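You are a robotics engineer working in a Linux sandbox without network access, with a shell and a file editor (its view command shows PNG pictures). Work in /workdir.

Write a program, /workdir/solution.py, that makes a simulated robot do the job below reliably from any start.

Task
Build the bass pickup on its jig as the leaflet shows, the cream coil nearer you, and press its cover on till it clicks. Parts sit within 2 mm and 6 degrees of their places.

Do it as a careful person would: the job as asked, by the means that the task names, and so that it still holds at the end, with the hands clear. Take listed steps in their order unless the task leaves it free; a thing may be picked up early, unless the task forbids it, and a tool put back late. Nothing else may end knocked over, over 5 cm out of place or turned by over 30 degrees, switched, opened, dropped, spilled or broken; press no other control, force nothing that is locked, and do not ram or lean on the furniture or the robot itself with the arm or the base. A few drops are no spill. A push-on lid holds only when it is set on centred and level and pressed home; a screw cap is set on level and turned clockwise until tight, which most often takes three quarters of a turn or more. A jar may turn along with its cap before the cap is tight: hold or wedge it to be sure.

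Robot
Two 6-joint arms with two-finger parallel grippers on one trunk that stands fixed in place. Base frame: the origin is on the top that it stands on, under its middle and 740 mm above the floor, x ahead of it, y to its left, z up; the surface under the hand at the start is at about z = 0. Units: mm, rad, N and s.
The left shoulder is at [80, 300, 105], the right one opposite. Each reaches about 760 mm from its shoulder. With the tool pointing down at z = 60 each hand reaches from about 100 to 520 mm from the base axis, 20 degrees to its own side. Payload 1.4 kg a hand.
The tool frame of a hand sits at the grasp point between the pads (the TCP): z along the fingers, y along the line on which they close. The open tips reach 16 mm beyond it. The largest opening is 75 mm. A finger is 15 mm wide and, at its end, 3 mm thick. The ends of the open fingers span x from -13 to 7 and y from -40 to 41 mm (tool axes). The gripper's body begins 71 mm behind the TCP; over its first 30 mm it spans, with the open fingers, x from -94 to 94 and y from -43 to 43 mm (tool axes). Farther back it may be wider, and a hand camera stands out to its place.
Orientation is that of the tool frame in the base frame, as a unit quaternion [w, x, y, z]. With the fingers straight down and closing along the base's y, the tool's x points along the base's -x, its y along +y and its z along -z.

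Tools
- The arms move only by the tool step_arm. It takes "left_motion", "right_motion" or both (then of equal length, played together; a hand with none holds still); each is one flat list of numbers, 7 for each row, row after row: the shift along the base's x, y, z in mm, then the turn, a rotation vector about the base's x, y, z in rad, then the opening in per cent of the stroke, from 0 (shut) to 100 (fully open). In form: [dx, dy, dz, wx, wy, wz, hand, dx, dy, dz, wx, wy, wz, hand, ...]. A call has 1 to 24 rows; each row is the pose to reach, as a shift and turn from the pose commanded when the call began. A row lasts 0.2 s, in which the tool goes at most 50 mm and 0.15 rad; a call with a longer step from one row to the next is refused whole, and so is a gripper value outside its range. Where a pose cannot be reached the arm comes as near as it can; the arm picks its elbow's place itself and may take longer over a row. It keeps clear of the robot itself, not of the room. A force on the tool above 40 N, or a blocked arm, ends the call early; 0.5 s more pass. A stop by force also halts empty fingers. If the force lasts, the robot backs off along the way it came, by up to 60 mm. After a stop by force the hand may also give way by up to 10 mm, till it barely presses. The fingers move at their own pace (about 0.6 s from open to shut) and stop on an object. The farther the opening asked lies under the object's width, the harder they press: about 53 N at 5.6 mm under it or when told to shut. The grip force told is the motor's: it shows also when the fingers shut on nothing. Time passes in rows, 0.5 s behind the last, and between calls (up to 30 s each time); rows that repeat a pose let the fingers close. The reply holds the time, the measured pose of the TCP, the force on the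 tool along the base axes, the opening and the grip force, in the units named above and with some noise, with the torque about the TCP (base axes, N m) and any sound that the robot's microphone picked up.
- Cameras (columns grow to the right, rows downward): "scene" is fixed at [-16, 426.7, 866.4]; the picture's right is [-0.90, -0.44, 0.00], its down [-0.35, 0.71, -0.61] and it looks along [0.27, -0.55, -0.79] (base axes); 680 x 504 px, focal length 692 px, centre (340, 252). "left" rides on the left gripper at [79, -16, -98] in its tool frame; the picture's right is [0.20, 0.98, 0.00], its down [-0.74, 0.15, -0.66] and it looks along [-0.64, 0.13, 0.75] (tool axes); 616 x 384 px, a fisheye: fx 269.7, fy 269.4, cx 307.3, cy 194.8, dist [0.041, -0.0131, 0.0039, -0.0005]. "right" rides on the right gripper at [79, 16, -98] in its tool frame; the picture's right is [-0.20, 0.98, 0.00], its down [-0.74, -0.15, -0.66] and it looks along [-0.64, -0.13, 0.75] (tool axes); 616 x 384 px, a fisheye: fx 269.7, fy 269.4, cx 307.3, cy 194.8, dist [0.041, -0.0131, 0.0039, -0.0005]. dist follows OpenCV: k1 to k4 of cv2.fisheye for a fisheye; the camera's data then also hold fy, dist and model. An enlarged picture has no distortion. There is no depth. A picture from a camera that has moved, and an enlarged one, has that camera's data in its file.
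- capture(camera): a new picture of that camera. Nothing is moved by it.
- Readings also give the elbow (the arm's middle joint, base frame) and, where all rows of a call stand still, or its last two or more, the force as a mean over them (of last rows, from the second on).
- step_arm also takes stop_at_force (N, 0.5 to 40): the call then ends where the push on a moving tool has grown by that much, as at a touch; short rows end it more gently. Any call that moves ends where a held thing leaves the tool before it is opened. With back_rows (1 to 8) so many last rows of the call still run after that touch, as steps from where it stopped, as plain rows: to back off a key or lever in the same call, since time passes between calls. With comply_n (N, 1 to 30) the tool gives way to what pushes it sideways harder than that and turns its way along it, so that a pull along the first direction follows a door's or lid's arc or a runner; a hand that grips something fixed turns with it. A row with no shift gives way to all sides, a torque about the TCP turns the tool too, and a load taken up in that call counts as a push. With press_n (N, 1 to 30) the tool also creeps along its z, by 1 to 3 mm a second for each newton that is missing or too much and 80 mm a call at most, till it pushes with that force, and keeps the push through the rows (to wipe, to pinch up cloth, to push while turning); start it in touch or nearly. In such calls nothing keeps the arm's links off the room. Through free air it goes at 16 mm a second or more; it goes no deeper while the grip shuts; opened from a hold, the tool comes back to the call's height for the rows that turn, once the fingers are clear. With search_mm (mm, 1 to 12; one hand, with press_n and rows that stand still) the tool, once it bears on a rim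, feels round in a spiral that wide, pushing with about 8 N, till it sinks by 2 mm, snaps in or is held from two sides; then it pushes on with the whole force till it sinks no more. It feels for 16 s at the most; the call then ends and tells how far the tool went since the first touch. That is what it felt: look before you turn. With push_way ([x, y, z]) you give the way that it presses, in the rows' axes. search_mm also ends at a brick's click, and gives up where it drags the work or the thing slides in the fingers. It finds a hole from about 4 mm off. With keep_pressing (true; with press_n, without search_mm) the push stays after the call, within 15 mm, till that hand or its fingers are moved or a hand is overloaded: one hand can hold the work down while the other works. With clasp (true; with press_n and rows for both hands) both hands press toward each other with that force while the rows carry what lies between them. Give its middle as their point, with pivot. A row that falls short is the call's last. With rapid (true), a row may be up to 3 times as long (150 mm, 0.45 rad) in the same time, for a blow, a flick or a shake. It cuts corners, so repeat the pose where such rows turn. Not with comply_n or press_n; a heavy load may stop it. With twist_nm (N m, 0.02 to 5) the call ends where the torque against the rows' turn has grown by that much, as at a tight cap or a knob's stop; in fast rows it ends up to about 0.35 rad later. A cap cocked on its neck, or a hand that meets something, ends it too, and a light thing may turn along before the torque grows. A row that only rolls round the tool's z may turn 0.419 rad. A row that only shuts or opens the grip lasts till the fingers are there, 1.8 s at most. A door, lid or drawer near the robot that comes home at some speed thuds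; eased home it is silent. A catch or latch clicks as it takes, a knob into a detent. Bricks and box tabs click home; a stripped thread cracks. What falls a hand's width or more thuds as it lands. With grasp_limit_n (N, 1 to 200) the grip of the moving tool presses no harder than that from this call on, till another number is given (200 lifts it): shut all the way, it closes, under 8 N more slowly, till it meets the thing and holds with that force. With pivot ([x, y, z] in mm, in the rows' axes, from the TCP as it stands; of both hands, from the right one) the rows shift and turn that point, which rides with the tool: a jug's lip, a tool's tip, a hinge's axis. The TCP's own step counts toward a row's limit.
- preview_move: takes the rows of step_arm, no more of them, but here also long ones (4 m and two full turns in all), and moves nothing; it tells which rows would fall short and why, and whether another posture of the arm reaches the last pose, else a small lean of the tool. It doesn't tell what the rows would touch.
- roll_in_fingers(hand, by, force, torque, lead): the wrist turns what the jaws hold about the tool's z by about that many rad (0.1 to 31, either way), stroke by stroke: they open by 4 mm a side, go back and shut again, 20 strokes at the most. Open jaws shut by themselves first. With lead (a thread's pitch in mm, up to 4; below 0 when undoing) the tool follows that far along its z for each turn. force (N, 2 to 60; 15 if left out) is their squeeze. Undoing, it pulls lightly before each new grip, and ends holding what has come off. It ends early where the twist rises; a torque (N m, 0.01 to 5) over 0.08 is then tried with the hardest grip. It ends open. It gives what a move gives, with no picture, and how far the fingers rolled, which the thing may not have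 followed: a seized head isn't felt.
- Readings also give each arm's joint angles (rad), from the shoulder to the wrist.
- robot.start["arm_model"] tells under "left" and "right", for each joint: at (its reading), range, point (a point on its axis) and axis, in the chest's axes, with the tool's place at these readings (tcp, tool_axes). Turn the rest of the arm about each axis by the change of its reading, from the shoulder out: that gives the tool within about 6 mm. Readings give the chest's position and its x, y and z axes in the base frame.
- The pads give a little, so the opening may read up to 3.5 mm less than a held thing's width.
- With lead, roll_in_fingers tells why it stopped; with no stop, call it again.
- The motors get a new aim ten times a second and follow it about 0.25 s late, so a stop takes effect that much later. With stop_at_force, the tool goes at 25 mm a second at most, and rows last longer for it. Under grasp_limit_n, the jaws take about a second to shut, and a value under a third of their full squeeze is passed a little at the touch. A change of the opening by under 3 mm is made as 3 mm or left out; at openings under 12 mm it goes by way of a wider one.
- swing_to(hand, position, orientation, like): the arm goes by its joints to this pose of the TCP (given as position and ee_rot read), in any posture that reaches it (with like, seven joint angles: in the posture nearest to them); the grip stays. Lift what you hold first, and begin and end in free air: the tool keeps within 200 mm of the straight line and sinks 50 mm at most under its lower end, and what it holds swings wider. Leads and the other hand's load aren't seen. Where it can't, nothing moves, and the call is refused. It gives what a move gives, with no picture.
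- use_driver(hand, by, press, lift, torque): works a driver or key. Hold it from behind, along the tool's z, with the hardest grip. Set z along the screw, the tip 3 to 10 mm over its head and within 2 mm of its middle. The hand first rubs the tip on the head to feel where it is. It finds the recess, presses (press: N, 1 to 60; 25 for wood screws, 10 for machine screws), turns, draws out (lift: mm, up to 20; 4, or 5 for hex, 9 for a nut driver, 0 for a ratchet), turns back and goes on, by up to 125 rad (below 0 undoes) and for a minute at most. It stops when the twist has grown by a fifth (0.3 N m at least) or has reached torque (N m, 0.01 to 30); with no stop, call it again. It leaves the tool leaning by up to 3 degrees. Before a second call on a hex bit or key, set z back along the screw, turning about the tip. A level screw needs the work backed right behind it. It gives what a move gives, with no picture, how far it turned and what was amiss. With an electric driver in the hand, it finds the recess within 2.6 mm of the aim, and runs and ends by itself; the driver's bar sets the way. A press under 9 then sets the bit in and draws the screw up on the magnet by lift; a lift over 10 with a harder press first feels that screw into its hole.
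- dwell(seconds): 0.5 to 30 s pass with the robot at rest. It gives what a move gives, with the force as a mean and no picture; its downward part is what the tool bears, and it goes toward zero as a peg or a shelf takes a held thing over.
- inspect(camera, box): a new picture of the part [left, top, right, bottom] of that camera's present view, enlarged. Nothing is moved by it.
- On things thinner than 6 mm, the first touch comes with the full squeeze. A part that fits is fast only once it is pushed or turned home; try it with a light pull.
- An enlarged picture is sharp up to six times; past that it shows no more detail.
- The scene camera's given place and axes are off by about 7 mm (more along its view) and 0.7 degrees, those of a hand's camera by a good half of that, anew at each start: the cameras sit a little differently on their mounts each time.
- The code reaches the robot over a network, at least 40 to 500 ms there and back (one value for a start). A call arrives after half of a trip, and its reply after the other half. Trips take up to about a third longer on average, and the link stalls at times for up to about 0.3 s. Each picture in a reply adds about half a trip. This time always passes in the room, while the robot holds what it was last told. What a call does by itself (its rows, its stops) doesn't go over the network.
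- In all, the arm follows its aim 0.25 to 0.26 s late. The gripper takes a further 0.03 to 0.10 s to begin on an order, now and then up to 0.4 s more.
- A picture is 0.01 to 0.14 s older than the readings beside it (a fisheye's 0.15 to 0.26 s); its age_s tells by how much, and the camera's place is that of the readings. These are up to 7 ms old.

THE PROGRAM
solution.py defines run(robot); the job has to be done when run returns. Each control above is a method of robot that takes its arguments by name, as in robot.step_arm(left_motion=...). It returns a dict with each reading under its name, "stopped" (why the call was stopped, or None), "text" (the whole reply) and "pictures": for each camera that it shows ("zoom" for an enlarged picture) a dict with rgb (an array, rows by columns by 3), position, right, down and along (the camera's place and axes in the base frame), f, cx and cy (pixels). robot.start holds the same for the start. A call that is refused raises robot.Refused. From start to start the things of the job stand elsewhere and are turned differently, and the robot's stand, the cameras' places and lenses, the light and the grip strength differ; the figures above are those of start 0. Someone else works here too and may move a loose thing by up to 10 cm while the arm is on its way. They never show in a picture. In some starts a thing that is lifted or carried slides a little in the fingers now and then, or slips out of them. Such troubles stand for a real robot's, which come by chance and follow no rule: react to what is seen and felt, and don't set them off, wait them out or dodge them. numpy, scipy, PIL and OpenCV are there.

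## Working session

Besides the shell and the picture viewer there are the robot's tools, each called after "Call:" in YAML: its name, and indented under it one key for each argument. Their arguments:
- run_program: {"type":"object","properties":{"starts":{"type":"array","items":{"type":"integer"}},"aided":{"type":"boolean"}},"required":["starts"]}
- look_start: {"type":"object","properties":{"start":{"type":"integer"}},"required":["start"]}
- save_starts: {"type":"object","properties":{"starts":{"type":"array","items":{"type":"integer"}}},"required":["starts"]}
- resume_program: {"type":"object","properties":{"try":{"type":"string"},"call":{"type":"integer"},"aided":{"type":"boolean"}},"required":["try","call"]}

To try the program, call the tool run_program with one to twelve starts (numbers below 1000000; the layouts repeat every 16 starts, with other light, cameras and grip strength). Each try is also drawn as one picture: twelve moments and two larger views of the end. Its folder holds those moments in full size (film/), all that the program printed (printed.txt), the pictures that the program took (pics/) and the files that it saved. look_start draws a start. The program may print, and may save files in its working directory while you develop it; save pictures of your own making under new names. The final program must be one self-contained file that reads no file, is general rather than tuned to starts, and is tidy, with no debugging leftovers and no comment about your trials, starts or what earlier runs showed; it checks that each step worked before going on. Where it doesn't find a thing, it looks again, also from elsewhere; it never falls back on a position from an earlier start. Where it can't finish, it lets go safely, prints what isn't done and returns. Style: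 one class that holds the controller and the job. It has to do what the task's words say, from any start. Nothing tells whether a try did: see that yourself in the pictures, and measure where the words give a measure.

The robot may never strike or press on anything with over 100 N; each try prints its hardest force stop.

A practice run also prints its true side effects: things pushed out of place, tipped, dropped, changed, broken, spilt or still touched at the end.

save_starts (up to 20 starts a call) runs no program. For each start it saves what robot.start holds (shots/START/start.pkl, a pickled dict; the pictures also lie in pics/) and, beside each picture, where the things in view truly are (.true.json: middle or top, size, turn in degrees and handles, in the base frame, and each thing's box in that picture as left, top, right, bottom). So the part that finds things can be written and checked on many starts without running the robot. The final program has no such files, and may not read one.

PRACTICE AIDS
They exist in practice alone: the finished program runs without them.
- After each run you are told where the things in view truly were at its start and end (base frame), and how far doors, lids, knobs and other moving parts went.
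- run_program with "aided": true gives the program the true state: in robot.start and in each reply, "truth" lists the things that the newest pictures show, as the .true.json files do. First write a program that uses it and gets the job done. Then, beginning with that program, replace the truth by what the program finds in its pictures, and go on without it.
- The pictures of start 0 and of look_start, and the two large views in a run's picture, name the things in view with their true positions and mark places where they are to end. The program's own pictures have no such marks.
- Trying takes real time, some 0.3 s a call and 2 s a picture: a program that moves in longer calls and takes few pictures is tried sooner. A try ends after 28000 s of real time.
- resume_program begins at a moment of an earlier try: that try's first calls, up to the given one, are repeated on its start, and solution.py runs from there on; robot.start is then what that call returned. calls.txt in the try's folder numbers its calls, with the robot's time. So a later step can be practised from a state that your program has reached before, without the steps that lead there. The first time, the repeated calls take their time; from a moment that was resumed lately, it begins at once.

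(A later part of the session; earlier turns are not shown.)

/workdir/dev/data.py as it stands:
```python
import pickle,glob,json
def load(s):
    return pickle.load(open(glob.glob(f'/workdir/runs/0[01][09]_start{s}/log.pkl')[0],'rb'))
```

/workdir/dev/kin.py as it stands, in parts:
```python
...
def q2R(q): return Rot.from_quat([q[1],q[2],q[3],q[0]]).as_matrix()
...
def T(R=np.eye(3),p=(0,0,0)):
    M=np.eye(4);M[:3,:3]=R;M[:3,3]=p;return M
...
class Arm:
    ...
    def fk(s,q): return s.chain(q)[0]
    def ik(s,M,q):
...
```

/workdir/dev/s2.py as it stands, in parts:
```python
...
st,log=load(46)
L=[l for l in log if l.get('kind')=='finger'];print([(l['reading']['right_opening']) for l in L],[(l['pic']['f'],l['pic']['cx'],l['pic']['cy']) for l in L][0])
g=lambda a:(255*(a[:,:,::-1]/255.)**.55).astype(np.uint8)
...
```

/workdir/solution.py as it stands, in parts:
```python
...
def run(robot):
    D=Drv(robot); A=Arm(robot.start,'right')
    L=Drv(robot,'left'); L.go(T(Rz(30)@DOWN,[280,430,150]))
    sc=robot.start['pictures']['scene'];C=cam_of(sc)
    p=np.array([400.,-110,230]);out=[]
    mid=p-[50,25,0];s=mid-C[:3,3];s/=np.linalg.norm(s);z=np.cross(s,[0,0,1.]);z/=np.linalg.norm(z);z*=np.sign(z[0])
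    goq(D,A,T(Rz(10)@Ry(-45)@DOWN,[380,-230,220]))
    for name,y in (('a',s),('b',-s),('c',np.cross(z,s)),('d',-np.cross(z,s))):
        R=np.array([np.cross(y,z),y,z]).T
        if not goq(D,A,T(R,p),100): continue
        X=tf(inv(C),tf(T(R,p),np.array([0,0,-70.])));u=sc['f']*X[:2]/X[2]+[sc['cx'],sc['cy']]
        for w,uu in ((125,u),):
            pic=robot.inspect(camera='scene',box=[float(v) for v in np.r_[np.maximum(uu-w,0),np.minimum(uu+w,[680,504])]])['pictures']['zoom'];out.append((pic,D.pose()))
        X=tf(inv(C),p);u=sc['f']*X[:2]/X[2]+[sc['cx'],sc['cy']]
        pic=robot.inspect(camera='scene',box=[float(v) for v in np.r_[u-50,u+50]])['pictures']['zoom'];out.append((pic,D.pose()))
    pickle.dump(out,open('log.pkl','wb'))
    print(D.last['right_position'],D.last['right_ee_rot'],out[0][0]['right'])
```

View /workdir/v/a.png

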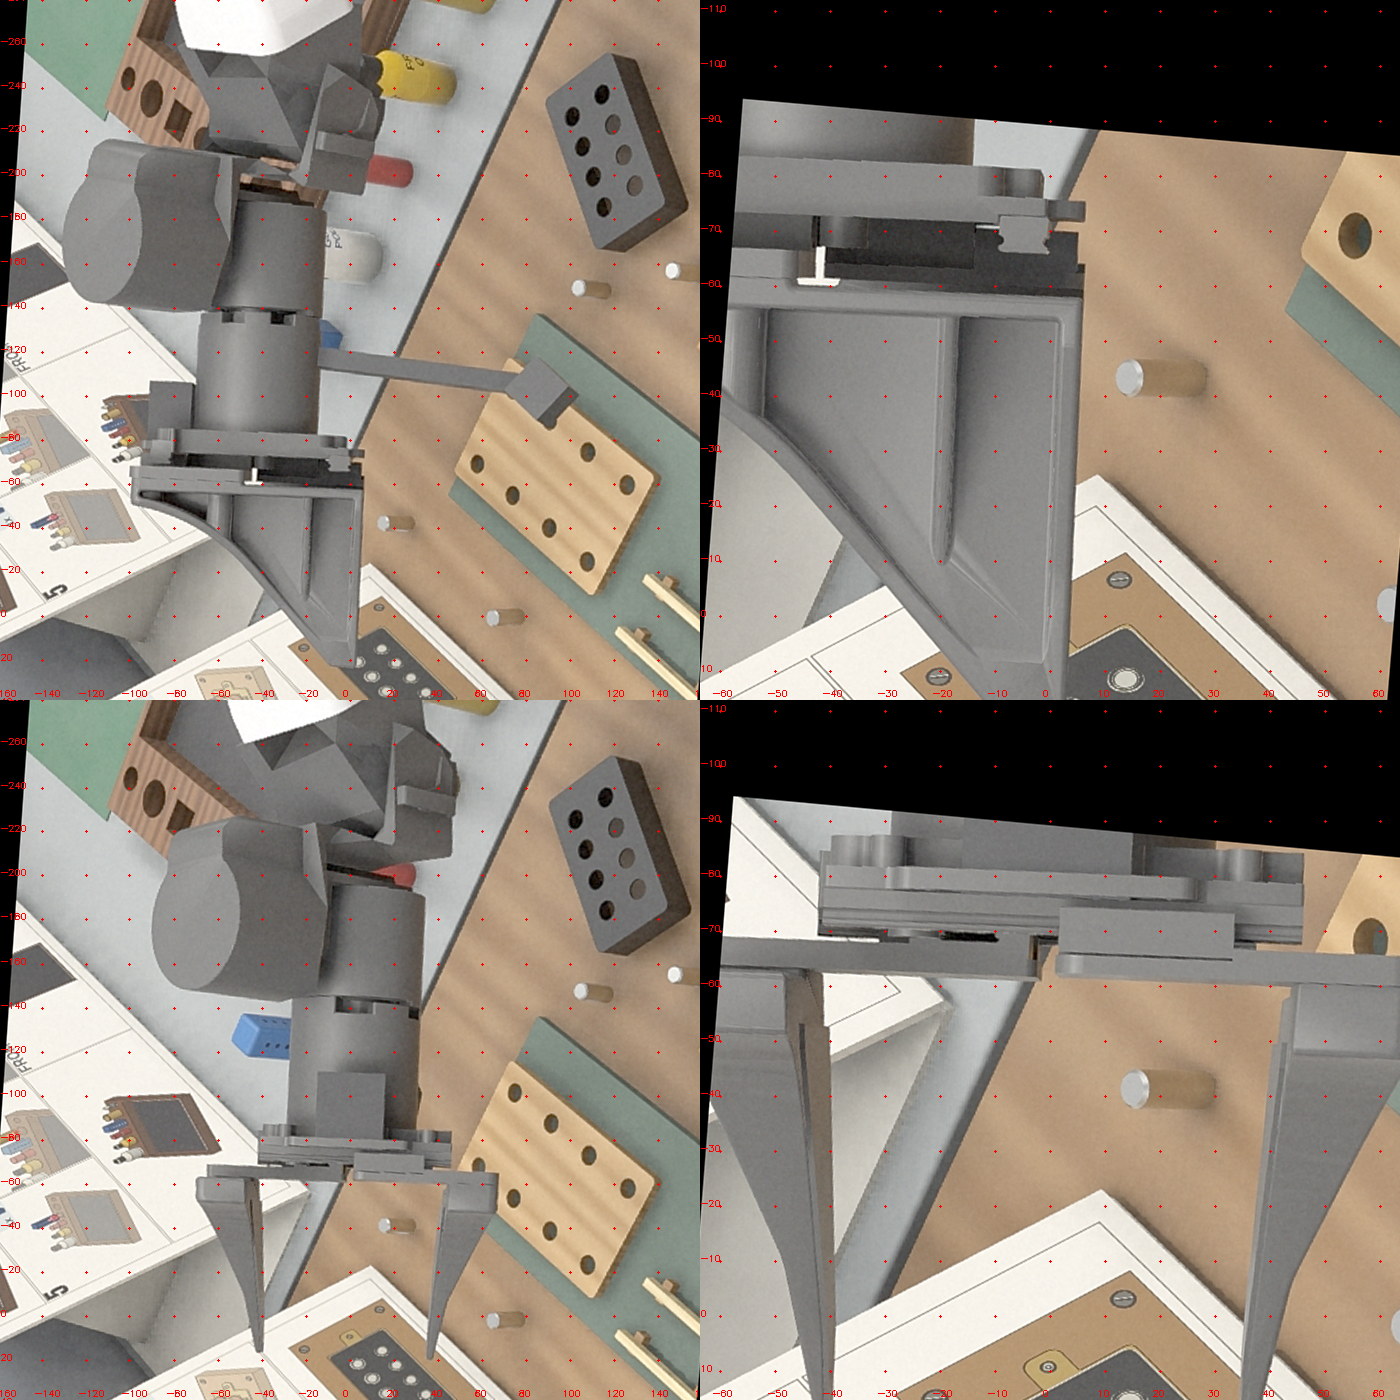

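```bash
cd /workdir
mkdir -p dev/src; cat > dev/src/a_head.py <<'E'
"""Builds the bass pickup on its jig with the right arm, guided by the hand camera.

Lengths are in mm and poses are 4 x 4 matrices. A part's frame lies in the middle of its
underside with x along it. The hand frame has the tool's axes and lies at the fingers' end.
"""
from itertools import product
from types import SimpleNamespace as Record

import cv2
import numpy as np
from scipy import fft
from scipy.optimize import least_squares

cv2.setNumThreads(1)
norm = np.linalg.norm


# ---------------------------------------------------------------------------- geometry

def expm(vector):
    return cv2.Rodrigues(np.asarray(vector, float))[0]


def logm(R):
    sine = np.array([R[2, 1] - R[1, 2], R[0, 2] - R[2, 0], R[1, 0] - R[0, 1]]) / 2
    angle = np.arctan2(norm(sine), (np.trace(R) - 1) / 2)
    if angle > 3.1:
        return cv2.Rodrigues(np.ascontiguousarray(R))[0].ravel()
    return sine / np.sinc(angle / np.pi)


def frame(R=np.eye(3), p=(0, 0, 0)):
    M = np.eye(4)
    M[:3, :3], M[:3, 3] = R, p
    return M


def shift(x=0.0, y=0.0, z=0.0):
    return frame(p=(x, y, z))


def turn(yaw=0.0, pitch=0.0, roll=0.0):
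    """A rotation about z, the new y and the new x, in degrees."""
    a = np.radians([yaw, pitch, roll])
    return frame(expm([0, 0, a[0]]) @ expm([0, a[1], 0]) @ expm([a[2], 0, 0]))


def inv(M):
    return frame(M[:3, :3].T, -M[:3, :3].T @ M[:3, 3])


def apply(M, points):
    return np.asarray(points, float) @ M[:3, :3].T + M[:3, 3]


def nudge(M, d):
    """M moved by a shift and a rotation vector in its own axes."""
    return M @ frame(expm(d[3:]), d[:3])


def offset(A, B):
    """The nudge that takes A to B."""
    D = inv(A) @ B
    return np.r_[D[:3, 3], logm(D[:3, :3])]


def squared(axes):
    """The rotation nearest to three rounded axes."""
    U, _, V = np.linalg.svd(np.array(axes, float).T)
    return U @ V


def heading(M):
    return np.degrees(np.arctan2(M[1, 0], M[0, 0]))


def lean(M):
    return np.degrees(np.arccos(np.clip(M[2, 2], -1, 1)))


def spread(xy, z, tilt, yaw):
    """Standard deviations of a pose from mm and degrees."""
    return np.r_[xy, xy, z, np.radians([tilt, tilt, yaw])]


def corners(x, y, low, high):
    return np.array(list(product((-x, x), (-y, y), (low, high))), float)


# ------------------------------------------------------------------------- edge models
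# A row holds a point, the edge's direction, the normal of the wall at it, and its kind.

TOP, FOOT = 0, 1


def outline(points, normals, z, kind):
    zero = np.zeros(len(points))
    return np.c_[points, zero + z, -normals[:, 1], normals[:, 0], zero, normals, zero, zero + kind]


def ring(x, y, radius, z, count, kind=TOP):
    a = (np.arange(count) + 0.5) * 2 * np.pi / count
    normals = np.c_[np.cos(a), np.sin(a)]
    return outline(normals * radius + [x, y], normals, z, kind)


def line(a, b, z, count, kind=TOP):
    along = np.subtract(b, a)
    points = a + np.outer((np.arange(count) + 0.5) / count, along)
    return outline(points, np.tile([along[1], -along[0]], (count, 1)) / norm(along), z, kind)


def rounded(x, y, radius, z, counts, kind=TOP):
    """A rectangle with round corners; counts are for a long side, a short side and a corner."""
    arcs = ring(0, 0, radius, z, 4 * counts[2], kind) if counts[2] else np.zeros((0, 10))
    arcs[:, :2] += np.sign(arcs[:, :2]) * [x - radius, y - radius]
    rows = [arcs]
    for s in (1, -1):
        rows.append(line((s * (radius - x), -s * y), (s * (x - radius), -s * y), z, counts[0], kind))
        if counts[1]:
            rows.append(line((s * x, s * (radius - y)), (s * x, s * (y - radius)), z, counts[1], kind))
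    return np.vstack(rows)


def strut(a, b, count):
    """An edge of any direction."""
    along = np.subtract(b, a)
    points = a + np.outer(np.linspace(0.1, 0.9, count), along)
    return np.c_[points, np.tile(along / norm(along), (count, 1)), np.zeros((count, 4))]


def jig_edges():
    screws = [ring(x, y, 3.97, 16.9, 16) for x in (-66, 66) for y in (-36, 36)]
    return np.vstack([rounded(74.75, 44.75, 4, 16, (36, 22, 0))] + screws)


def plate_edges(t=2.35):
    rows = [rounded(49, 27, 3, t, (30, 0, 2))]
    for s in (1, -1):
        for a, b, count in (((49, -24), (49, -7.5), 6), ((49, 7.5), (49, 24), 6), ((49.5, -7), (58, -7), 4),
                            ((58, 7), (49.5, 7), 4), ((62, -3), (62, 3), 3)):
            rows.append(line(s * np.array(a), s * np.array(b), t, count))
    ears = rounded(62, 7, 4, t, (1, 0, 3))[:12]
    top = np.vstack(rows + [ears])
    foot = top.copy()
    foot[:, 2], foot[:, 9] = 0, FOOT
    return np.vstack([top, foot, ring(-56, 0, 2.4, t, 14), ring(56, 0, 2.4, t, 14)])


def coil_edges():
    rims = [rounded(44, 11, 11, z, (24, 0, 6), kind) for z, kind in ((13, TOP), (11.5, FOOT), (0, FOOT))]
    return np.vstack(rims + [ring(x, 0, 5, 13, 20) for x in POLE_PLACES]
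                     + [ring(x, 0, 1.8, 13, 12) for x in (-39.15, 39.15)])


def cover_edges():
    rims = [rounded(48, 26, 4, z, (30, 16, 3), kind) for z, kind in ((22, TOP), (0, FOOT))]
    return np.vstack(rims + [ring(x, y, 5.62, 22, 16) for x in POLE_PLACES for y in (-ROW, ROW)])


def bar_edges(half_width):
    ends = round(half_width) + 2
    return np.vstack([rounded(34, half_width, 0.4, z, (24, ends, 0), kind) for z, kind in ((6, TOP), (0, FOOT))])


POLE_PLACES = (-28.5, -9.5, 9.5, 28.5)
ROW = 11.5


# ------------------------------------------------------------------------------ vision

def make_view(picture):
    """A picture made ready for measuring; its camera is where the robot reads it."""
    tone = np.sqrt(picture["rgb"].astype(np.float32) + 6) * 16
    camera = frame(squared([picture["right"], picture["down"], picture["along"]]), picture["position"])
    return Record(rgb=picture["rgb"], tone=cv2.GaussianBlur(tone, (0, 0), 0.6), f=picture["f"],
                  centre=np.array([picture["cx"], picture["cy"]]) - 0.5, camera=camera,
                  mask=np.zeros(tone.shape[:2], np.uint8))


def project(view, points):
    """Pixels of points that are given in the camera's frame."""
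    return view.f * points[..., :2] / np.maximum(points[..., 2:], 1) + view.centre


def pixels(view, points):
    return project(view, apply(inv(view.camera), points))


def on_plane(view, pixel, z):
    ray = np.r_[(pixel - view.centre) / view.f, 1] @ view.camera[:3, :3].T
    return view.camera[:3, 3] + ray * (z - view.camera[2, 3]) / min(ray[2], -0.05)


def masked(view, bodies, margin=3):
    """The view's mask with the outlines of these convex bodies added."""
    mask = view.mask.copy()
    for body in bodies:
        hull = cv2.convexHull(np.rint(np.clip(pixels(view, body), -3000, 3000)).astype(np.int32))
        cv2.fillConvexPoly(mask, hull, 1)
        cv2.polylines(mask, [hull], True, 1, 2 * margin)
    return mask


def in_sight(mask, u):
    size = np.array(mask.shape[::-1])
    cell = np.clip(np.rint(u), 0, size - 1).astype(int)
    return ((u > 3) & (u < size - 4)).all(-1) & (mask[cell[..., 1], cell[..., 0]] == 0)


def visible_edges(view, pose, edges, mask):
    """The model's points that the camera sees: rows, camera coordinates, pixels, image normals."""
    seen = inv(view.camera) @ pose
    X = apply(seen, edges[:, :3])
    u = project(view, X)
    along = project(view, X + 0.05 * edges[:, 3:6] @ seen[:3, :3].T) - u
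    along /= norm(along, axis=1, keepdims=True) + 1e-12
    eye = inv(seen)[:3, 3] - edges[:, :3]
    facing = (eye * edges[:, 6:9]).sum(1) / norm(eye, axis=1)
    ok = in_sight(mask, u) & ((edges[:, 9] == TOP) | (facing > 0.15))
    return edges[ok], X[ok], u[ok], np.c_[along[:, 1], -along[:, 0]][ok]


def nearest_edges(view, u, normals, reach):
    """How far along its normal each pixel lies from the likeliest edge, and a weight for it."""
    steps = np.arange(-np.ceil(2.5 * reach + 2), np.ceil(2.5 * reach + 2) + 0.01, 0.5)
    along = np.c_[-normals[:, 1], normals[:, 0]]
    profile = 0
    for side in (-1.5, 0, 1.5):
        xy = (u[:, None] + side * along[:, None] + steps[None, :, None] * normals[:, None]).astype(np.float32)
        profile = profile + cv2.remap(view.tone, xy[..., 0], xy[..., 1], cv2.INTER_CUBIC,
                                      borderMode=cv2.BORDER_REPLICATE)
    slope = norm(profile[:, 2:] - profile[:, :-2], axis=2) / 3
    inner, steps = slope[:, 1:-1], steps[2:-2]
    peak = (inner >= slope[:, :-2]) & (inner > slope[:, 2:]) & (inner > 2)
    score = peak * np.sqrt(np.minimum(inner, 25)) * np.exp(-0.5 * (steps / (1.3 * reach)) ** 2)
    best, rows = score.argmax(1), np.arange(len(u))
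    a, b, c = (slope[rows, best + k] for k in range(3))
    gap = steps[best] + 0.25 * np.clip((a - c) / np.minimum(a - 2 * b + c, -1e-6), -1, 1)
    return gap, np.where(score.max(1) > 0, b / (b + 4), 0)


def fit_edges(view, pose, edges, sigma, mask=None, reach=4, mean=None):
    """Moves a model onto the picture's edges, held near `mean` by the deviations `sigma`.

    The result tells the pose, the share of the visible model that lies on edges, the number of
    visible points, and the information that the picture gave about the pose.
    """
    mask = view.mask if mask is None else mask
    mean = pose if mean is None else mean
    prior = np.diag(1 / sigma ** 2)
    for scale in [s for s in (12, 9, 6, 4, 3, 2, 1.5, 1, 1, 0.8) if s <= reach]:
        model = edges(inv(pose) @ view.camera) if callable(edges) else edges
        model, X, u, normals = visible_edges(view, pose, model, mask)
        if len(u) < 8:
            return Record(pose=pose, share=0.0, count=0, information=prior * 0)
        gap, weight = nearest_edges(view, u, normals, scale)
        pull = np.c_[normals, -(normals * X[:, :2]).sum(1) / X[:, 2]] * view.f / X[:, 2:]
        pull = pull @ view.camera[:3, :3].T @ pose[:3, :3]
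        J = np.c_[pull, np.cross(model[:, :3], pull)]
        home, step = offset(pose, mean), np.zeros(6)
        for _ in range(4):
            w = weight / (1 + ((gap - J @ step) / (0.6 * scale)) ** 2) ** 2 / scale ** 2
            information = (J.T * w) @ J
            step = np.linalg.solve(information + prior, (J.T * w) @ gap + prior @ home)
        pose = nudge(pose, step)
    share = np.mean((weight > 0) & (np.abs(gap - J @ step) < 1))
    return Record(pose=pose, share=share, count=len(u), information=information)


def directions(tone, blur):
    """Edge directions as complex numbers of twice the normal's angle; strong edges reach 1."""
    detail = cv2.GaussianBlur(tone, (0, 0), 0.7) - 0.9 * cv2.GaussianBlur(tone, (0, 0), 2.5)
    slope = (cv2.Sobel(detail, -1, 1, 0) + 1j * cv2.Sobel(detail, -1, 0, 1)) / 8
    field = (slope ** 2).sum(2)
    field /= np.abs(field) + 4
    return cv2.GaussianBlur(field.real.copy(), (0, 0), blur) + 1j * cv2.GaussianBlur(field.imag.copy(), (0, 0), blur)


def slide_onto(view, pose, edges, mask, radius, scales=(1,)):
    """The pose, moved across the line of sight by up to `radius` pixels, that best meets edges."""
    field = directions(view.tone, 1.5) * (mask == 0)
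    grid = np.arange(-radius, radius + 1, 2)
    moves = np.array(list(product(grid, grid)))
    eye, options = view.camera[:3, 3], []
    for scale in scales:
        near = frame(pose[:3, :3], eye + (pose[:3, 3] - eye) / scale)
        _, _, u, normals = visible_edges(view, near, edges, mask)
        if len(u) < 8:
            continue
        cells = np.clip(np.rint(u).astype(int) + moves[:, None], 0, np.array(mask.shape[::-1]) - 1)
        score = (field[cells[..., 1], cells[..., 0]] @ (normals[:, 0] - 1j * normals[:, 1]) ** 2).real / len(u)
        depth = apply(inv(view.camera), near[:3, 3])[2]
        options.append((score.max(), shift(*view.camera[:3, :2] @ moves[score.argmax()] * depth / view.f) @ near))
    return max(options, key=lambda option: option[0])[1] if options else pose


def plan_view(view, z, size=480):
    """The view as a map of the level z at 1 mm a pixel: its corner, its tones, where it is valid."""
    ahead = on_plane(view, view.centre - [0, 0.2 * view.f], z)
    corner = np.r_[ahead[:2] - size / 2, z]
    grid = np.stack(np.meshgrid(np.arange(size), np.arange(size), [0]), -1)[:, :, 0] + corner
    u = pixels(view, grid).astype(np.float32)
    density = view.f / norm(ahead - view.camera[:3, 3])
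    tone = cv2.GaussianBlur(view.tone, (0, 0), 0.4 * density) if density > 1.6 else view.tone
    plan = cv2.remap(tone, u[..., 0], u[..., 1], cv2.INTER_LINEAR, borderMode=cv2.BORDER_REPLICATE)
    return corner, plan, in_sight(view.mask, u)


def match_outline(view, edges, z, count=3, scales=(1,)):
    """The best level poses, with their scores, of a part whose top edges lie near the level z."""
    top = edges[edges[:, 9] == TOP]
    corner, plan, valid = plan_view(view, z)
    spectrum = fft.fft2(directions(plan, 1.6) * valid)
    best, choice = np.zeros(valid.shape), np.zeros(valid.shape, int)
    trials = list(product(range(0, 180, 5), scales))
    for k, (yaw, scale) in enumerate(trials):
        spin = np.exp(1j * np.radians(yaw))
        points = (top[:, 0] + 1j * top[:, 1]) * spin * scale
        stencil = np.zeros(valid.shape, np.complex64)
        np.add.at(stencil, (np.rint(points.imag).astype(int), np.rint(points.real).astype(int)),
                  ((top[:, 6] + 1j * top[:, 7]) * spin) ** 2 / len(top))
        score = fft.ifft2(spectrum * fft.fft2(stencil).conj()).real
        choice[score > best] = k
        best = np.maximum(best, score)
    found, eye = [], view.camera[:3, 3]
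    for _ in range(count):
        row, column = np.unravel_index(best.argmax(), best.shape)
        yaw, scale = trials[choice[row, column]]
        middle = eye + (corner + [column, row, 0] - eye) / scale
        found.append((best[row, column], shift(*middle) @ turn(yaw) @ shift(z=-np.median(top[:, 2]))))
        cv2.circle(best, (int(column), int(row)), 14, 0, -1)
    return found
E
cat > dev/t1.py <<'E'
import sys,time,pickle; sys.path.insert(0,'/workdir/dev')
from data import *
exec(open('dev/src/a_head.py').read())
np.set_printoptions(precision=2,suppress=True,linewidth=200)
E=jig_edges();out={}
for s in range(32,48):
    st,log=load(s);L=[l for l in log if l.get('kind') in('survey','cal')]
    t=time.time();o=[]
    for k in (2,3,7,8,9,10):
        v=make_view(L[k]['pic'])
        for sc,P in match_outline(v,E,16,1,(.95,1,1.05)):
            r=fit_edges(v,P,E,spread(10,10,4,5),reach=9);o.append('%d:%.2f/%.2f/%d(%d,%d)'%(k,sc,r.share,r.count,*r.pose[:2,3]))
    print(s,' '.join(o),'%.1f'%(time.time()-t))
E
python3 dev/t1.py
```

```text
32 2:0.31/0.59/180(347,-68) 3:0.45/0.99/122(218,-83) 7:0.38/0.84/125(375,-192) 8:0.64/0.98/176(216,-82) 9:0.50/0.94/180(213,-87) 10:0.56/0.99/180(217,-87) 2.3
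33 2:0.34/0.71/180(387,156) 3:0.33/1.00/89(256,-134) 7:0.43/0.62/180(430,-249) 8:0.64/1.00/180(260,-132) 9:0.54/0.94/180(263,-124) 10:0.65/1.00/180(258,-127) 2.4
34 2:0.33/0.74/180(407,168) 3:0.34/0.99/88(263,-134) 7:0.41/0.58/180(423,-267) 8:0.62/0.99/180(266,-133) 9:0.51/0.93/180(269,-131) 10:0.65/0.98/180(265,-130) 2.6
35 2:0.36/0.97/120(267,-76) 3:0.43/0.99/134(264,-77) 7:0.38/0.59/180(490,-242) 8:0.55/0.98/180(271,-82) 9:0.39/0.98/128(266,-75) 10:0.38/1.00/127(264,-78) 2.4
36 2:0.45/1.00/120(264,-68) 3:0.50/1.00/132(257,-79) 7:0.39/0.59/180(447,-200) 8:0.68/0.98/180(272,-75) 9:0.59/0.91/180(269,-74) 10:0.67/0.98/180(266,-73) 2.7
37 2:0.35/0.59/180(359,174) 3:0.37/1.00/101(273,-115) 7:0.39/0.54/180(476,-234) 8:0.62/0.98/180(279,-124) 9:0.57/0.98/180(272,-137) 10:0.64/0.98/180(276,-130) 2.5
38 2:0.31/0.54/172(409,-113) 3:0.38/1.00/96(281,-125) 7:0.42/0.62/180(417,-257) 8:0.69/1.00/180(265,-134) 9:0.60/0.96/180(267,-133) 10:0.64/1.00/180(268,-131) 2.4
39 2:0.34/0.63/180(348,169) 3:0.36/1.00/100(256,-117) 7:0.41/0.59/180(434,-270) 8:0.57/1.00/180(267,-121) 9:0.48/0.94/180(269,-125) 10:0.52/0.99/180(266,-122) 2.8
40 2:0.33/0.46/180(572,-26) 3:0.27/0.99/78(252,-159) 7:0.38/0.62/180(431,-247) 8:0.61/0.99/180(254,-141) 9:0.53/0.98/180(257,-135) 10:0.55/0.99/180(255,-139) 2.5
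41 2:0.35/0.94/119(271,-85) 3:0.42/0.89/142(277,-77) 7:0.38/0.71/143(419,-190) 8:0.54/0.99/180(263,-85) 9:0.47/0.94/180(263,-80) 10:0.51/0.99/180(265,-82) 2.6
42 2:0.36/0.49/164(403,-114) 3:0.32/1.00/97(272,-122) 7:0.40/0.66/180(420,-268) 8:0.56/1.00/180(267,-131) 9:0.46/0.91/180(264,-127) 10:0.52/0.99/180(265,-129) 2.5
43 2:0.31/0.63/180(342,115) 3:0.30/0.54/180(271,-19) 7:0.33/0.58/180(554,-529) 8:0.67/1.00/180(271,-179) 9:0.57/0.89/180(268,-183) 10:0.58/0.98/180(269,-180) 2.6
44 2:0.38/0.47/180(344,-75) 3:0.43/1.00/108(218,-89) 7:0.42/0.76/129(373,-197) 8:0.58/1.00/156(214,-87) 9:0.56/0.96/180(217,-83) 10:0.58/0.99/180(216,-84) 2.3
45 2:0.34/1.00/90(272,-120) 3:0.40/1.00/102(267,-115) 7:0.42/0.61/180(424,-273) 8:0.68/0.99/180(269,-123) 9:0.59/0.92/180(265,-127) 10:0.67/0.98/180(267,-126) 2.3
46 2:0.32/0.49/155(438,-118) 3:0.31/0.48/180(221,15) 7:0.39/0.76/144(346,-217) 8:0.47/1.00/139(213,-131) 9:0.47/0.86/180(216,-127) 10:0.52/0.96/180(212,-128) 2.3
47 2:0.34/0.49/180(522,-103) 3:0.37/0.61/180(197,167) 7:0.40/0.56/180(512,-247) 8:0.37/0.61/180(513,-163) 9:0.50/0.95/180(164,-127) 10:0.53/0.99/180(166,-126) 2.5
```

```bash
cd /workdir; cat > dev/t2.py <<'E'
import sys,time,pickle; sys.path.insert(0,'/workdir/dev')
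from data import *
exec(open('dev/src/a_head.py').read())
from kin import Arm,q2R,J
np.set_printoptions(precision=2,suppress=True,linewidth=200)
E=jig_edges();out={}
for s in range(32,48):
    st,log=load(s);L=[l for l in log if l.get('kind') in('survey','cal')];A=Arm(st,'right')
    v0=make_view(st['pictures']['right']);bel=inv(frame(q2R(st['right_ee_rot']),st['right_position']))@v0.camera
    V=[make_view(l['pic']) for l in L]
    for v,l in zip(V,L): v.q=A.ik(v.camera@inv(bel),np.array(l['reading']['right_joint angles'])[J])[0]
    sc,P=match_outline(V[10],E,16,1,(.95,1,1.05))[0];Jg=fit_edges(V[10],P,E,spread(10,10,4,5),reach=9).pose
    Jg=shift(*Jg[:2,3])@turn(heading(Jg));x=np.zeros(13)
    cam=lambda q,x:A.fk(q+np.r_[0,x[:4],0])@nudge(bel,x[4:10])
    jig=lambda x:nudge(Jg,[x[10],x[11],0,0,0,x[12]])
    for it in range(2):
        obs=[]
        for v in V:
            v.camera=cam(v.q,x);P=jig(x)
            if len(visible_edges(v,P,E,v.mask)[0])<120: continue
            if it==0: P=slide_onto(v,P,E,v.mask,44,(.95,1,1.05))
            r=fit_edges(v,P,E,spread(10,10,4,5),reach=9 if it==0 else 3)
            if r.share>.8:
                W=np.linalg.cholesky(np.linalg.inv(np.linalg.inv(r.information+np.eye(6)*1e-3)+np.diag(spread(.6,.4,.15,.15)**2))).T
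                obs.append((v.q,inv(v.camera)@r.pose,W))
        def res(x): return np.concatenate([W@offset(cam(q,x)@C,jig(x)) for q,C,W in obs]+[x[:4]/.02,x[4:7]/5,x[7:10]/.04])
        r=least_squares(res,x,x_scale='jac',loss='soft_l1');x=r.x
    raw=np.array([offset(cam(q,x)@C,jig(x)) for q,C,W in obs])*[1,1,1,57,57,57]
    m=nudge(bel,x[4:10]);cov=np.sqrt(np.diag(np.linalg.inv(r.jac.T@r.jac)))
    print(s,len(obs),'off',np.degrees(x[:4]),'mount',m[:3,3],np.degrees(logm(m[:3,:3]@bel[:3,:3].T)),'jig',jig(x)[:2,3],'%.1f'%heading(jig(x)),'rms',raw.std(0))
    out[s]=(x,bel,m,jig(x))
print(cov*np.r_[[57]*4,1,1,1,57,57,57,1,1,57],bel)
pickle.dump(out,open('dev/t2.pkl','wb'))
E
python3 dev/t2.py
```

```text
32 9 off [-0.06  0.12 -1.18  1.64] mount [  81.57   23.48 -103.76] [0.46 0.35 0.99] jig [222.87 -83.67] 89.5 rms [0.41 0.45 0.58 0.25 0.18 0.13]
33 8 off [-0.06  0.95  0.15  0.16] mount [ 73.47  12.28 -92.04] [-0.44 -0.3  -1.17] jig [ 261.55 -134.22] 90.0 rms [0.35 0.49 0.45 0.15 0.18 0.13]
34 8 off [ 0.14  0.45 -0.33 -1.14] mount [ 76.85  12.17 -94.83] [ 0.1   0.08 -1.41] jig [ 264.78 -130.39] 90.4 rms [0.34 0.53 0.54 0.19 0.18 0.16]
35 7 off [ 0.15  1.31  0.98 -0.6 ] mount [ 74.17  17.54 -93.08] [-0.12  0.16 -2.35] jig [256.34 -81.67] 90.1 rms [0.7  0.68 0.82 0.28 0.22 0.12]
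36 8 off [0.44 0.54 0.86 0.83] mount [  78.82    7.51 -100.58] [-0.41 -0.32 -4.8 ] jig [263.53 -85.07] 90.0 rms [0.65 0.69 0.63 0.15 0.27 0.1 ]
37 8 off [0.08 1.01 0.42 0.19] mount [  86.1    20.27 -105.68] [-0.18  0.22 -0.62] jig [ 260.98 -131.67] 90.1 rms [0.34 0.52 0.39 0.17 0.21 0.11]
38 8 off [-0.09  0.57 -1.76  0.32] mount [  80.4    22.24 -101.87] [ 0.08 -0.36  5.38] jig [ 271.94 -129.66] 89.7 rms [0.63 0.54 0.78 0.36 0.39 0.16]
39 8 off [-0.11  1.19  1.27  0.57] mount [  82.2    13.3  -103.29] [-0.   -0.45 -1.71] jig [ 255.66 -133.98] 90.0 rms [0.35 0.55 0.38 0.22 0.13 0.13]
40 8 off [-0.09  0.01 -3.02  2.24] mount [ 76.69  10.04 -95.09] [-0.3   0.06 -3.62] jig [ 280.   -139.88] 89.6 rms [0.39 0.34 0.16 0.23 0.12 0.1 ]
41 7 off [-0.06  0.36 -0.58  0.41] mount [  76.08   23.22 -101.88] [ 0.24 -0.18  2.86] jig [268.96 -80.07] 89.9 rms [0.65 0.46 0.55 0.18 0.16 0.1 ]
42 8 off [-0.18  1.11  0.09  0.53] mount [  75.5    22.46 -102.56] [-0.42 -0.2   2.41] jig [ 262.83 -131.17] 90.0 rms [0.5  0.52 0.62 0.22 0.17 0.15]
43 8 off [-0.32  1.02  0.17 -0.43] mount [ 81.85  19.71 -99.95] [-0.01 -0.14  1.41] jig [ 260.75 -180.74] 89.9 rms [0.66 0.45 0.54 0.2  0.2  0.11]
44 8 off [ 0.17  0.43 -1.32 -0.25] mount [ 77.19  14.34 -96.  ] [-0.14 -0.38  0.18] jig [220.84 -82.06] 90.4 rms [0.49 0.44 0.56 0.25 0.1  0.12]
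45 8 off [-0.33  1.59  0.51  1.84] mount [  79.23   22.42 -103.15] [-0.07  0.16  1.5 ] jig [ 259.78 -134.94] 89.4 rms [0.49 0.38 0.66 0.24 0.28 0.11]
46 6 off [ 0.15  0.46  0.15 -0.43] mount [  77.28   11.52 -102.07] [ 0.06 -0.72 -1.49] jig [ 213.79 -133.13] 89.8 rms [0.37 0.4  0.27 0.25 0.26 0.11]
47 7 off [0.53 0.65 0.07 1.74] mount [ 79.41  18.4  -99.99] [ 0.3   0.5  -1.15] jig [ 165.1  -133.32] 89.5 rms [0.39 0.26 0.68 0.34 0.12 0.13]
[0.35 0.43 0.4  0.27 0.71 1.3  1.32 0.17 0.25 0.4  1.02 1.04 0.42] [[ -0.2   -0.74  -0.64  77.62]
 [  0.98  -0.15  -0.13  16.22]
 [  0.    -0.66   0.76 -97.1 ]
 [  0.     0.     0.     1.  ]]
```

```bash
cd /workdir; cat > dev/t3.py <<'E'
import sys,time,pickle; sys.path.insert(0,'/workdir/dev')
from data import *
exec(open('dev/src/a_head.py').read())
np.set_printoptions(precision=2,suppress=True,linewidth=200)
cal=pickle.load(open('dev/t2.pkl','rb'))
# vertices: x, v (outward), z
V0=np.array([[5.3,0.6,0],[5.3,2.1,0],[6.2,6.5,-28],[7,25.5,-75],[-5.3,0.6,1],[-17.9,0.6,-11.2],[-33.4,.6,-33.8]])
def fingers(w,V,ws=0):
    o=[]
    for s in (-1,1):
        f=[strut(V[1],V[2],16),strut(V[2],V[2]+.75*(V[3]-V[2]),14),strut(V[0]*.8+V[1]*.2,V[0]*.2+V[1]*.8,2)]
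        if w>(10 if s<0 else 70): f+=[strut(V[0],V[4],6),strut(V[4],V[5],8),strut(V[5],V[6],12)]
        f=np.vstack(f);f[:,1]+=w/2+ws;f[:,[1,4]]*=s;o.append(f)
    return np.vstack(o)
S=[]
for s in range(32,48):
    st,log=load(s);L=[l for l in log if l.get('kind')=='finger']
    vs=[make_view(l['pic']) for l in L];ws=[l['reading']['right_opening'] for l in L];ws[0]=0;ws[4]=75
    x,bel,m,_=cal[s];a=logm(m[:3,:3]@bel[:3,:3].T)[2]
    m=shift(-44)@turn(-np.degrees(a))@shift(44)@m;m=shift(z=-16)@m
    for v in vs: v.camera=m
    P=slide_onto(vs[4],np.eye(4),fingers(75,V0),vs[4].mask,40,(.97,1,1.03));r=fit_edges(vs[4],P,fingers(75,V0),spread(3,3,.2,.3),reach=6)
    S.append([vs,ws,inv(r.pose)@m,m])
V=V0.copy();wsx=np.zeros((16,5))
for sig in (4,3,2,1.5,1,1):
    obs=[]
    for k,(vs,ws,C,m) in enumerate(S):
        for j in (0,2,4):
            v=vs[j];v.camera=C;E=fingers(ws[j],V,wsx[k,j]);E=np.c_[E,np.arange(len(E))]
            E,X,u,n=visible_edges(v,np.eye(4),E,v.mask);d,w=nearest_edges(v,u,n,sig);ok=w>.5
            obs.append((k,j,E[ok,10].astype(int),(u+d[:,None]*n)[ok],n[ok]))
    def res(x):
        VV=x[:21].reshape(7,3);y=x[21:].reshape(16,9);o=[];Cs=[nudge(S[k][2],y[k,:6]) for k in range(16)];base={w:fingers(w,VV) for w in (0,34,75)}
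        for k,j,i,q,n in obs:
            w=(0,0,34,0,75)[j];P=base[w][:,:3].copy();P[:,1]+=np.repeat([-1,1],[(32,0,58,0,58)[j],len(P)-(32,0,58,0,58)[j]])*(y[k,6+j//2]+(S[k][1][j]-w)/2)
            o.append(((project(S[k][0][j],apply(inv(Cs[k]),P[i]))-q)*n).sum(1))
        pr=[np.r_[(Cs[k][:3,3]-S[k][3][:3,3])/1.5,logm(Cs[k][:3,:3]@S[k][3][:3,:3].T)/np.radians([.25,.25,.45])]*.4 for k in range(16)]
        return np.concatenate(o+pr+[(VV-V0).ravel()*.05,(y[:,6:]*[3,.1,3]).ravel()])
    x0=np.r_[V.ravel(),np.c_[np.zeros((16,6)),wsx[:,::2]].ravel()]
    r=least_squares(res,x0,loss='soft_l1',f_scale=sig/4,max_nfev=6,x_scale='jac')
    V=r.x[:21].reshape(7,3);y=r.x[21:].reshape(16,9);wsx[:,::2]=y[:,6:]
    for k in range(16): S[k][2]=nudge(S[k][2],y[k,:6])
print(V,1.48*np.median(np.abs(r.fun)))
for k,(vs,ws,C,m) in enumerate(S): print(k+32,C[:3,3],C[:3,3]-m[:3,3],np.degrees(logm(C[:3,:3]@m[:3,:3].T)),y[k,6:])
def draw(v,items,k=1):
    im=cv2.resize(v.rgb[:,:,::-1],None,fx=k,fy=k,interpolation=cv2.INTER_CUBIC)
    for P,E,col in items:
        for p in visible_edges(v,P,E,v.mask)[2]: cv2.circle(im,tuple(np.rint(((p+.5)*k-.5)*16).astype(int)),14,col,-1,cv2.LINE_AA,4)
    return im
vs,ws,C,_=S[14]
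for v in vs: v.camera=C
a=draw(vs[0],[(np.eye(4),fingers(0,V),(0,255,0))],3);b=draw(vs[4],[(np.eye(4),fingers(75,V),(0,255,0))],3)
cv2.imwrite('v/a.png',np.hstack([a[450:1150,750:1150],b[450:1150,250:650],b[450:1150,1300:1700]]))
E
time python3 dev/t3.py
```

```text
[[  7.47  -1.11  -5.06]
 [  7.63   1.62  -4.04]
 [  7.89   6.36 -31.42]
 [  8.27  24.56 -75.43]
 [ -2.91  -1.01  -4.75]
 [-15.14  -0.97 -18.12]
 [-30.95   0.11 -35.5 ]] 0.08977942518262735
32 [  82.37   19.92 -122.15] [ 0.42 -1.39 -2.39] [-0.19 -0.1   0.07] [-0.    0.88  0.43]
33 [  71.91   14.21 -107.69] [-1.29 -0.47  0.34] [-0.05  0.17 -0.13] [-0.02  0.64 -0.06]
34 [  75.82   14.88 -110.96] [-0.7  -0.28 -0.13] [-0.05  0.04  0.05] [-0.02  0.55  0.07]
35 [  74.37   20.73 -108.36] [ 1.03 -1.65  0.72] [-0.07 -0.24 -0.27] [0.04 0.66 0.06]
36 [  78.71   16.15 -116.95] [ 0.95 -1.6  -0.37] [ 0.1  -0.01 -0.38] [0.   0.64 0.14]
37 [  86.68   20.95 -120.96] [ 0.81 -0.72  0.72] [-0.11 -0.02 -0.  ] [0.01 0.8  0.35]
38 [  80.27   10.89 -117.85] [-1.67  0.4   0.02] [ 0.24  0.11 -0.07] [-0.    0.53 -0.19]
39 [  80.13   17.28 -118.23] [-1.62  0.21  1.07] [-0.16  0.05  0.26] [-0.01  0.62 -0.12]
40 [  74.79   17.61 -110.93] [-1.02 -0.03  0.16] [-0.05  0.08 -0.06] [-0.02  0.6  -0.06]
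41 [  77.85   16.4  -119.25] [ 0.77 -0.81 -1.37] [ 0.12 -0.18 -0.1 ] [-0.01  0.53  0.02]
42 [  76.19   16.35 -117.16] [-0.15 -1.07  1.39] [0.09 0.06 0.04] [ 0.02  0.51 -0.24]
43 [  80.9    16.88 -116.12] [-1.4   0.27 -0.17] [-0.02 -0.06  0.12] [ 0.02  0.58 -0.11]
44 [  77.53   13.25 -112.7 ] [ 0.3  -0.71 -0.7 ] [ 0.11  0.11 -0.05] [-0.01  0.55 -0.04]
45 [  80.76   18.81 -117.77] [ 0.99 -0.37  1.38] [ 0.07 -0.09 -0.15] [-0.01  0.78  0.2 ]
46 [  76.23   14.72 -119.  ] [-0.71  0.05 -0.93] [ 0.22  0.26 -0.11] [ 0.    0.5  -0.03]
47 [  80.24   19.46 -115.69] [ 1.22 -1.4   0.3 ] [ 0.01 -0.28 -0.14] [-0.02  0.66  0.06]
real	0m17.966s
user	0m22.135s
sys	0m0.620s
```

View /workdir/v/a.png

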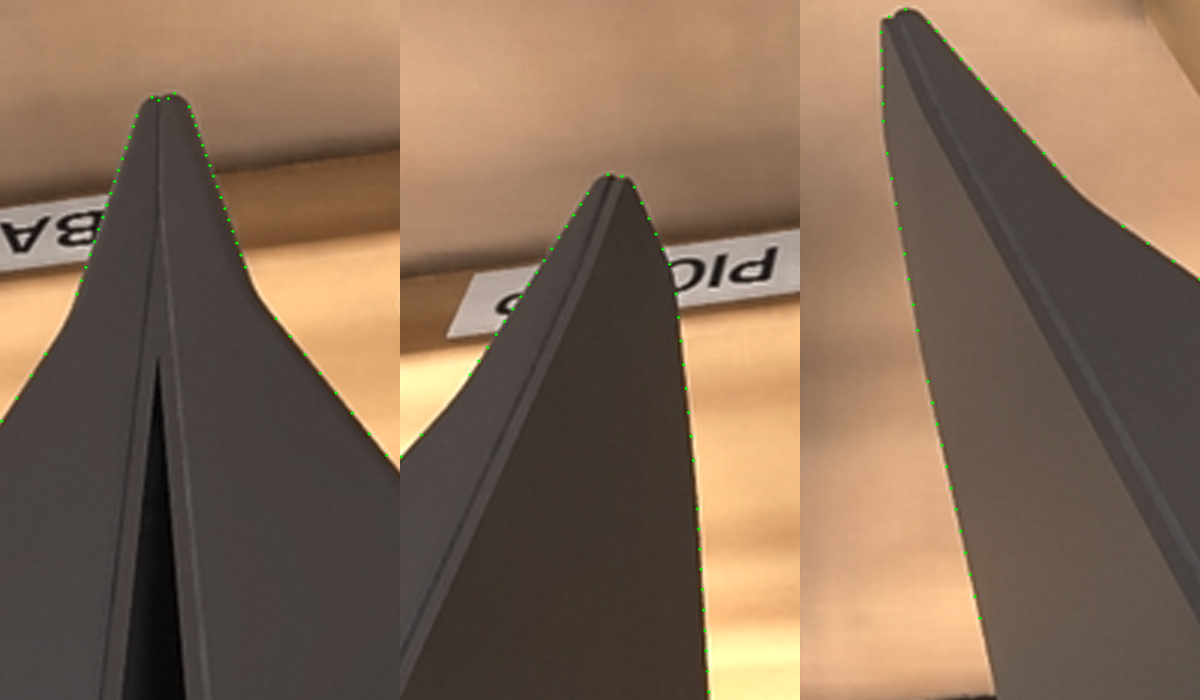

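```bash
cd /workdir; python3 - <<'E'
s=open('dev/t3.py').read()
s=s.replace("ws[0]=0;ws[4]=75","ws[0]=0;print(ws) if s<36 else 0")
s=s.replace("for j in (0,2,4):","for j in range(5):").replace("y=x[21:].reshape(16,9)","y=x[21:].reshape(16,11)").replace("y=r.x[21:].reshape(16,9);wsx[:,::2]=y[:,6:]","y=r.x[21:].reshape(16,11);wsx[:]=y[:,6:]")
s=s.replace("w=(0,0,34,0,75)[j]","w=(0,34,34,34,75)[j]").replace("(32,0,58,0,58)","(32,58,58,58,58)").replace("y[k,6+j//2]","y[k,6+j]").replace("[3,.1,3]","[.01,3,3,3,3]").replace("wsx[:,::2]]","wsx]")
s=s.replace("fingers(0,V),","fingers(0,V,wsx[14,0]),")
open('dev/t3.py','w').write(s)
E
time python3 dev/t3.py
```

```text
[0, 14.8, 33.8, 52.1, 74.9]
[0, 15.1, 33.8, 51.8, 74.9]
[0, 15.0, 34.1, 52.0, 75.0]
[0, 15.0, 33.9, 51.9, 75.0]
[[  5.43  -0.03  -1.96]
 [  5.67   2.77  -0.84]
 [  5.93   7.65 -29.06]
 [  6.3   26.72 -75.12]
 [ -5.18   0.08  -1.64]
 [-17.75   0.09 -15.49]
 [-34.17   1.2  -33.59]] 0.08691014278074334
32 [  82.4    20.47 -122.21] [ 0.44 -0.85 -2.44] [-0.19 -0.09  0.07] [-1.11  0.18  0.25  0.17  0.4 ]
33 [  71.72   14.64 -107.45] [-1.48 -0.05  0.59] [-0.04  0.18 -0.11] [-1.13 -0.08  0.03  0.   -0.07]
34 [  75.9    15.35 -110.97] [-0.61  0.2  -0.14] [-0.05  0.02  0.07] [-1.12  0.01 -0.03  0.03  0.08]
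35 [  74.34   21.36 -108.24] [ 1.   -1.02  0.84] [-0.07 -0.24 -0.25] [-1.07  0.03  0.07  0.07  0.04]
36 [  78.86   16.66 -117.14] [ 1.1  -1.09 -0.56] [ 0.11 -0.01 -0.37] [-1.11 -0.07  0.06 -0.01  0.1 ]
37 [  86.92   21.56 -121.07] [ 1.05 -0.11  0.61] [-0.11 -0.02  0.01] [-1.1   0.08  0.19  0.21  0.3 ]
38 [  80.36   11.25 -117.95] [-1.58  0.75 -0.08] [ 0.26  0.11 -0.06] [-1.11 -0.05 -0.07 -0.07 -0.18]
39 [  80.23   17.81 -118.35] [-1.52  0.74  0.94] [-0.15  0.05  0.28] [-1.12  0.07  0.02 -0.17 -0.11]
40 [  74.74   18.16 -110.87] [-1.07  0.52  0.22] [-0.04  0.08 -0.05] [-1.13 -0.02 -0.   -0.07 -0.09]
41 [  77.97   16.91 -119.49] [ 0.88 -0.3  -1.61] [ 0.13 -0.19 -0.1 ] [-1.12 -0.   -0.05  0.04  0.01]
42 [  76.25   16.87 -117.35] [-0.09 -0.54  1.21] [0.11 0.05 0.05] [-1.09 -0.06 -0.08 -0.18 -0.24]
43 [  80.92   17.39 -116.12] [-1.38  0.78 -0.17] [-0.01 -0.03  0.14] [-1.09 -0.08 -0.03 -0.08 -0.22]
44 [  77.62   13.66 -112.73] [ 0.38 -0.29 -0.73] [ 0.12  0.11 -0.05] [-1.12 -0.01 -0.04 -0.05 -0.05]
45 [  80.93   19.37 -117.94] [1.15 0.19 1.21] [ 0.08 -0.09 -0.15] [-1.12  0.    0.18  0.23  0.25]
46 [  76.37   15.2  -119.31] [-0.57  0.53 -1.24] [ 0.24  0.24 -0.11] [-1.11  0.03 -0.08 -0.07  0.  ]
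47 [  80.42   20.05 -115.79] [ 1.41 -0.82  0.2 ] [ 0.01 -0.29 -0.14] [-1.13 -0.04  0.06  0.07  0.01]
real	0m31.947s
user	0m37.501s
sys	0m0.767s
```

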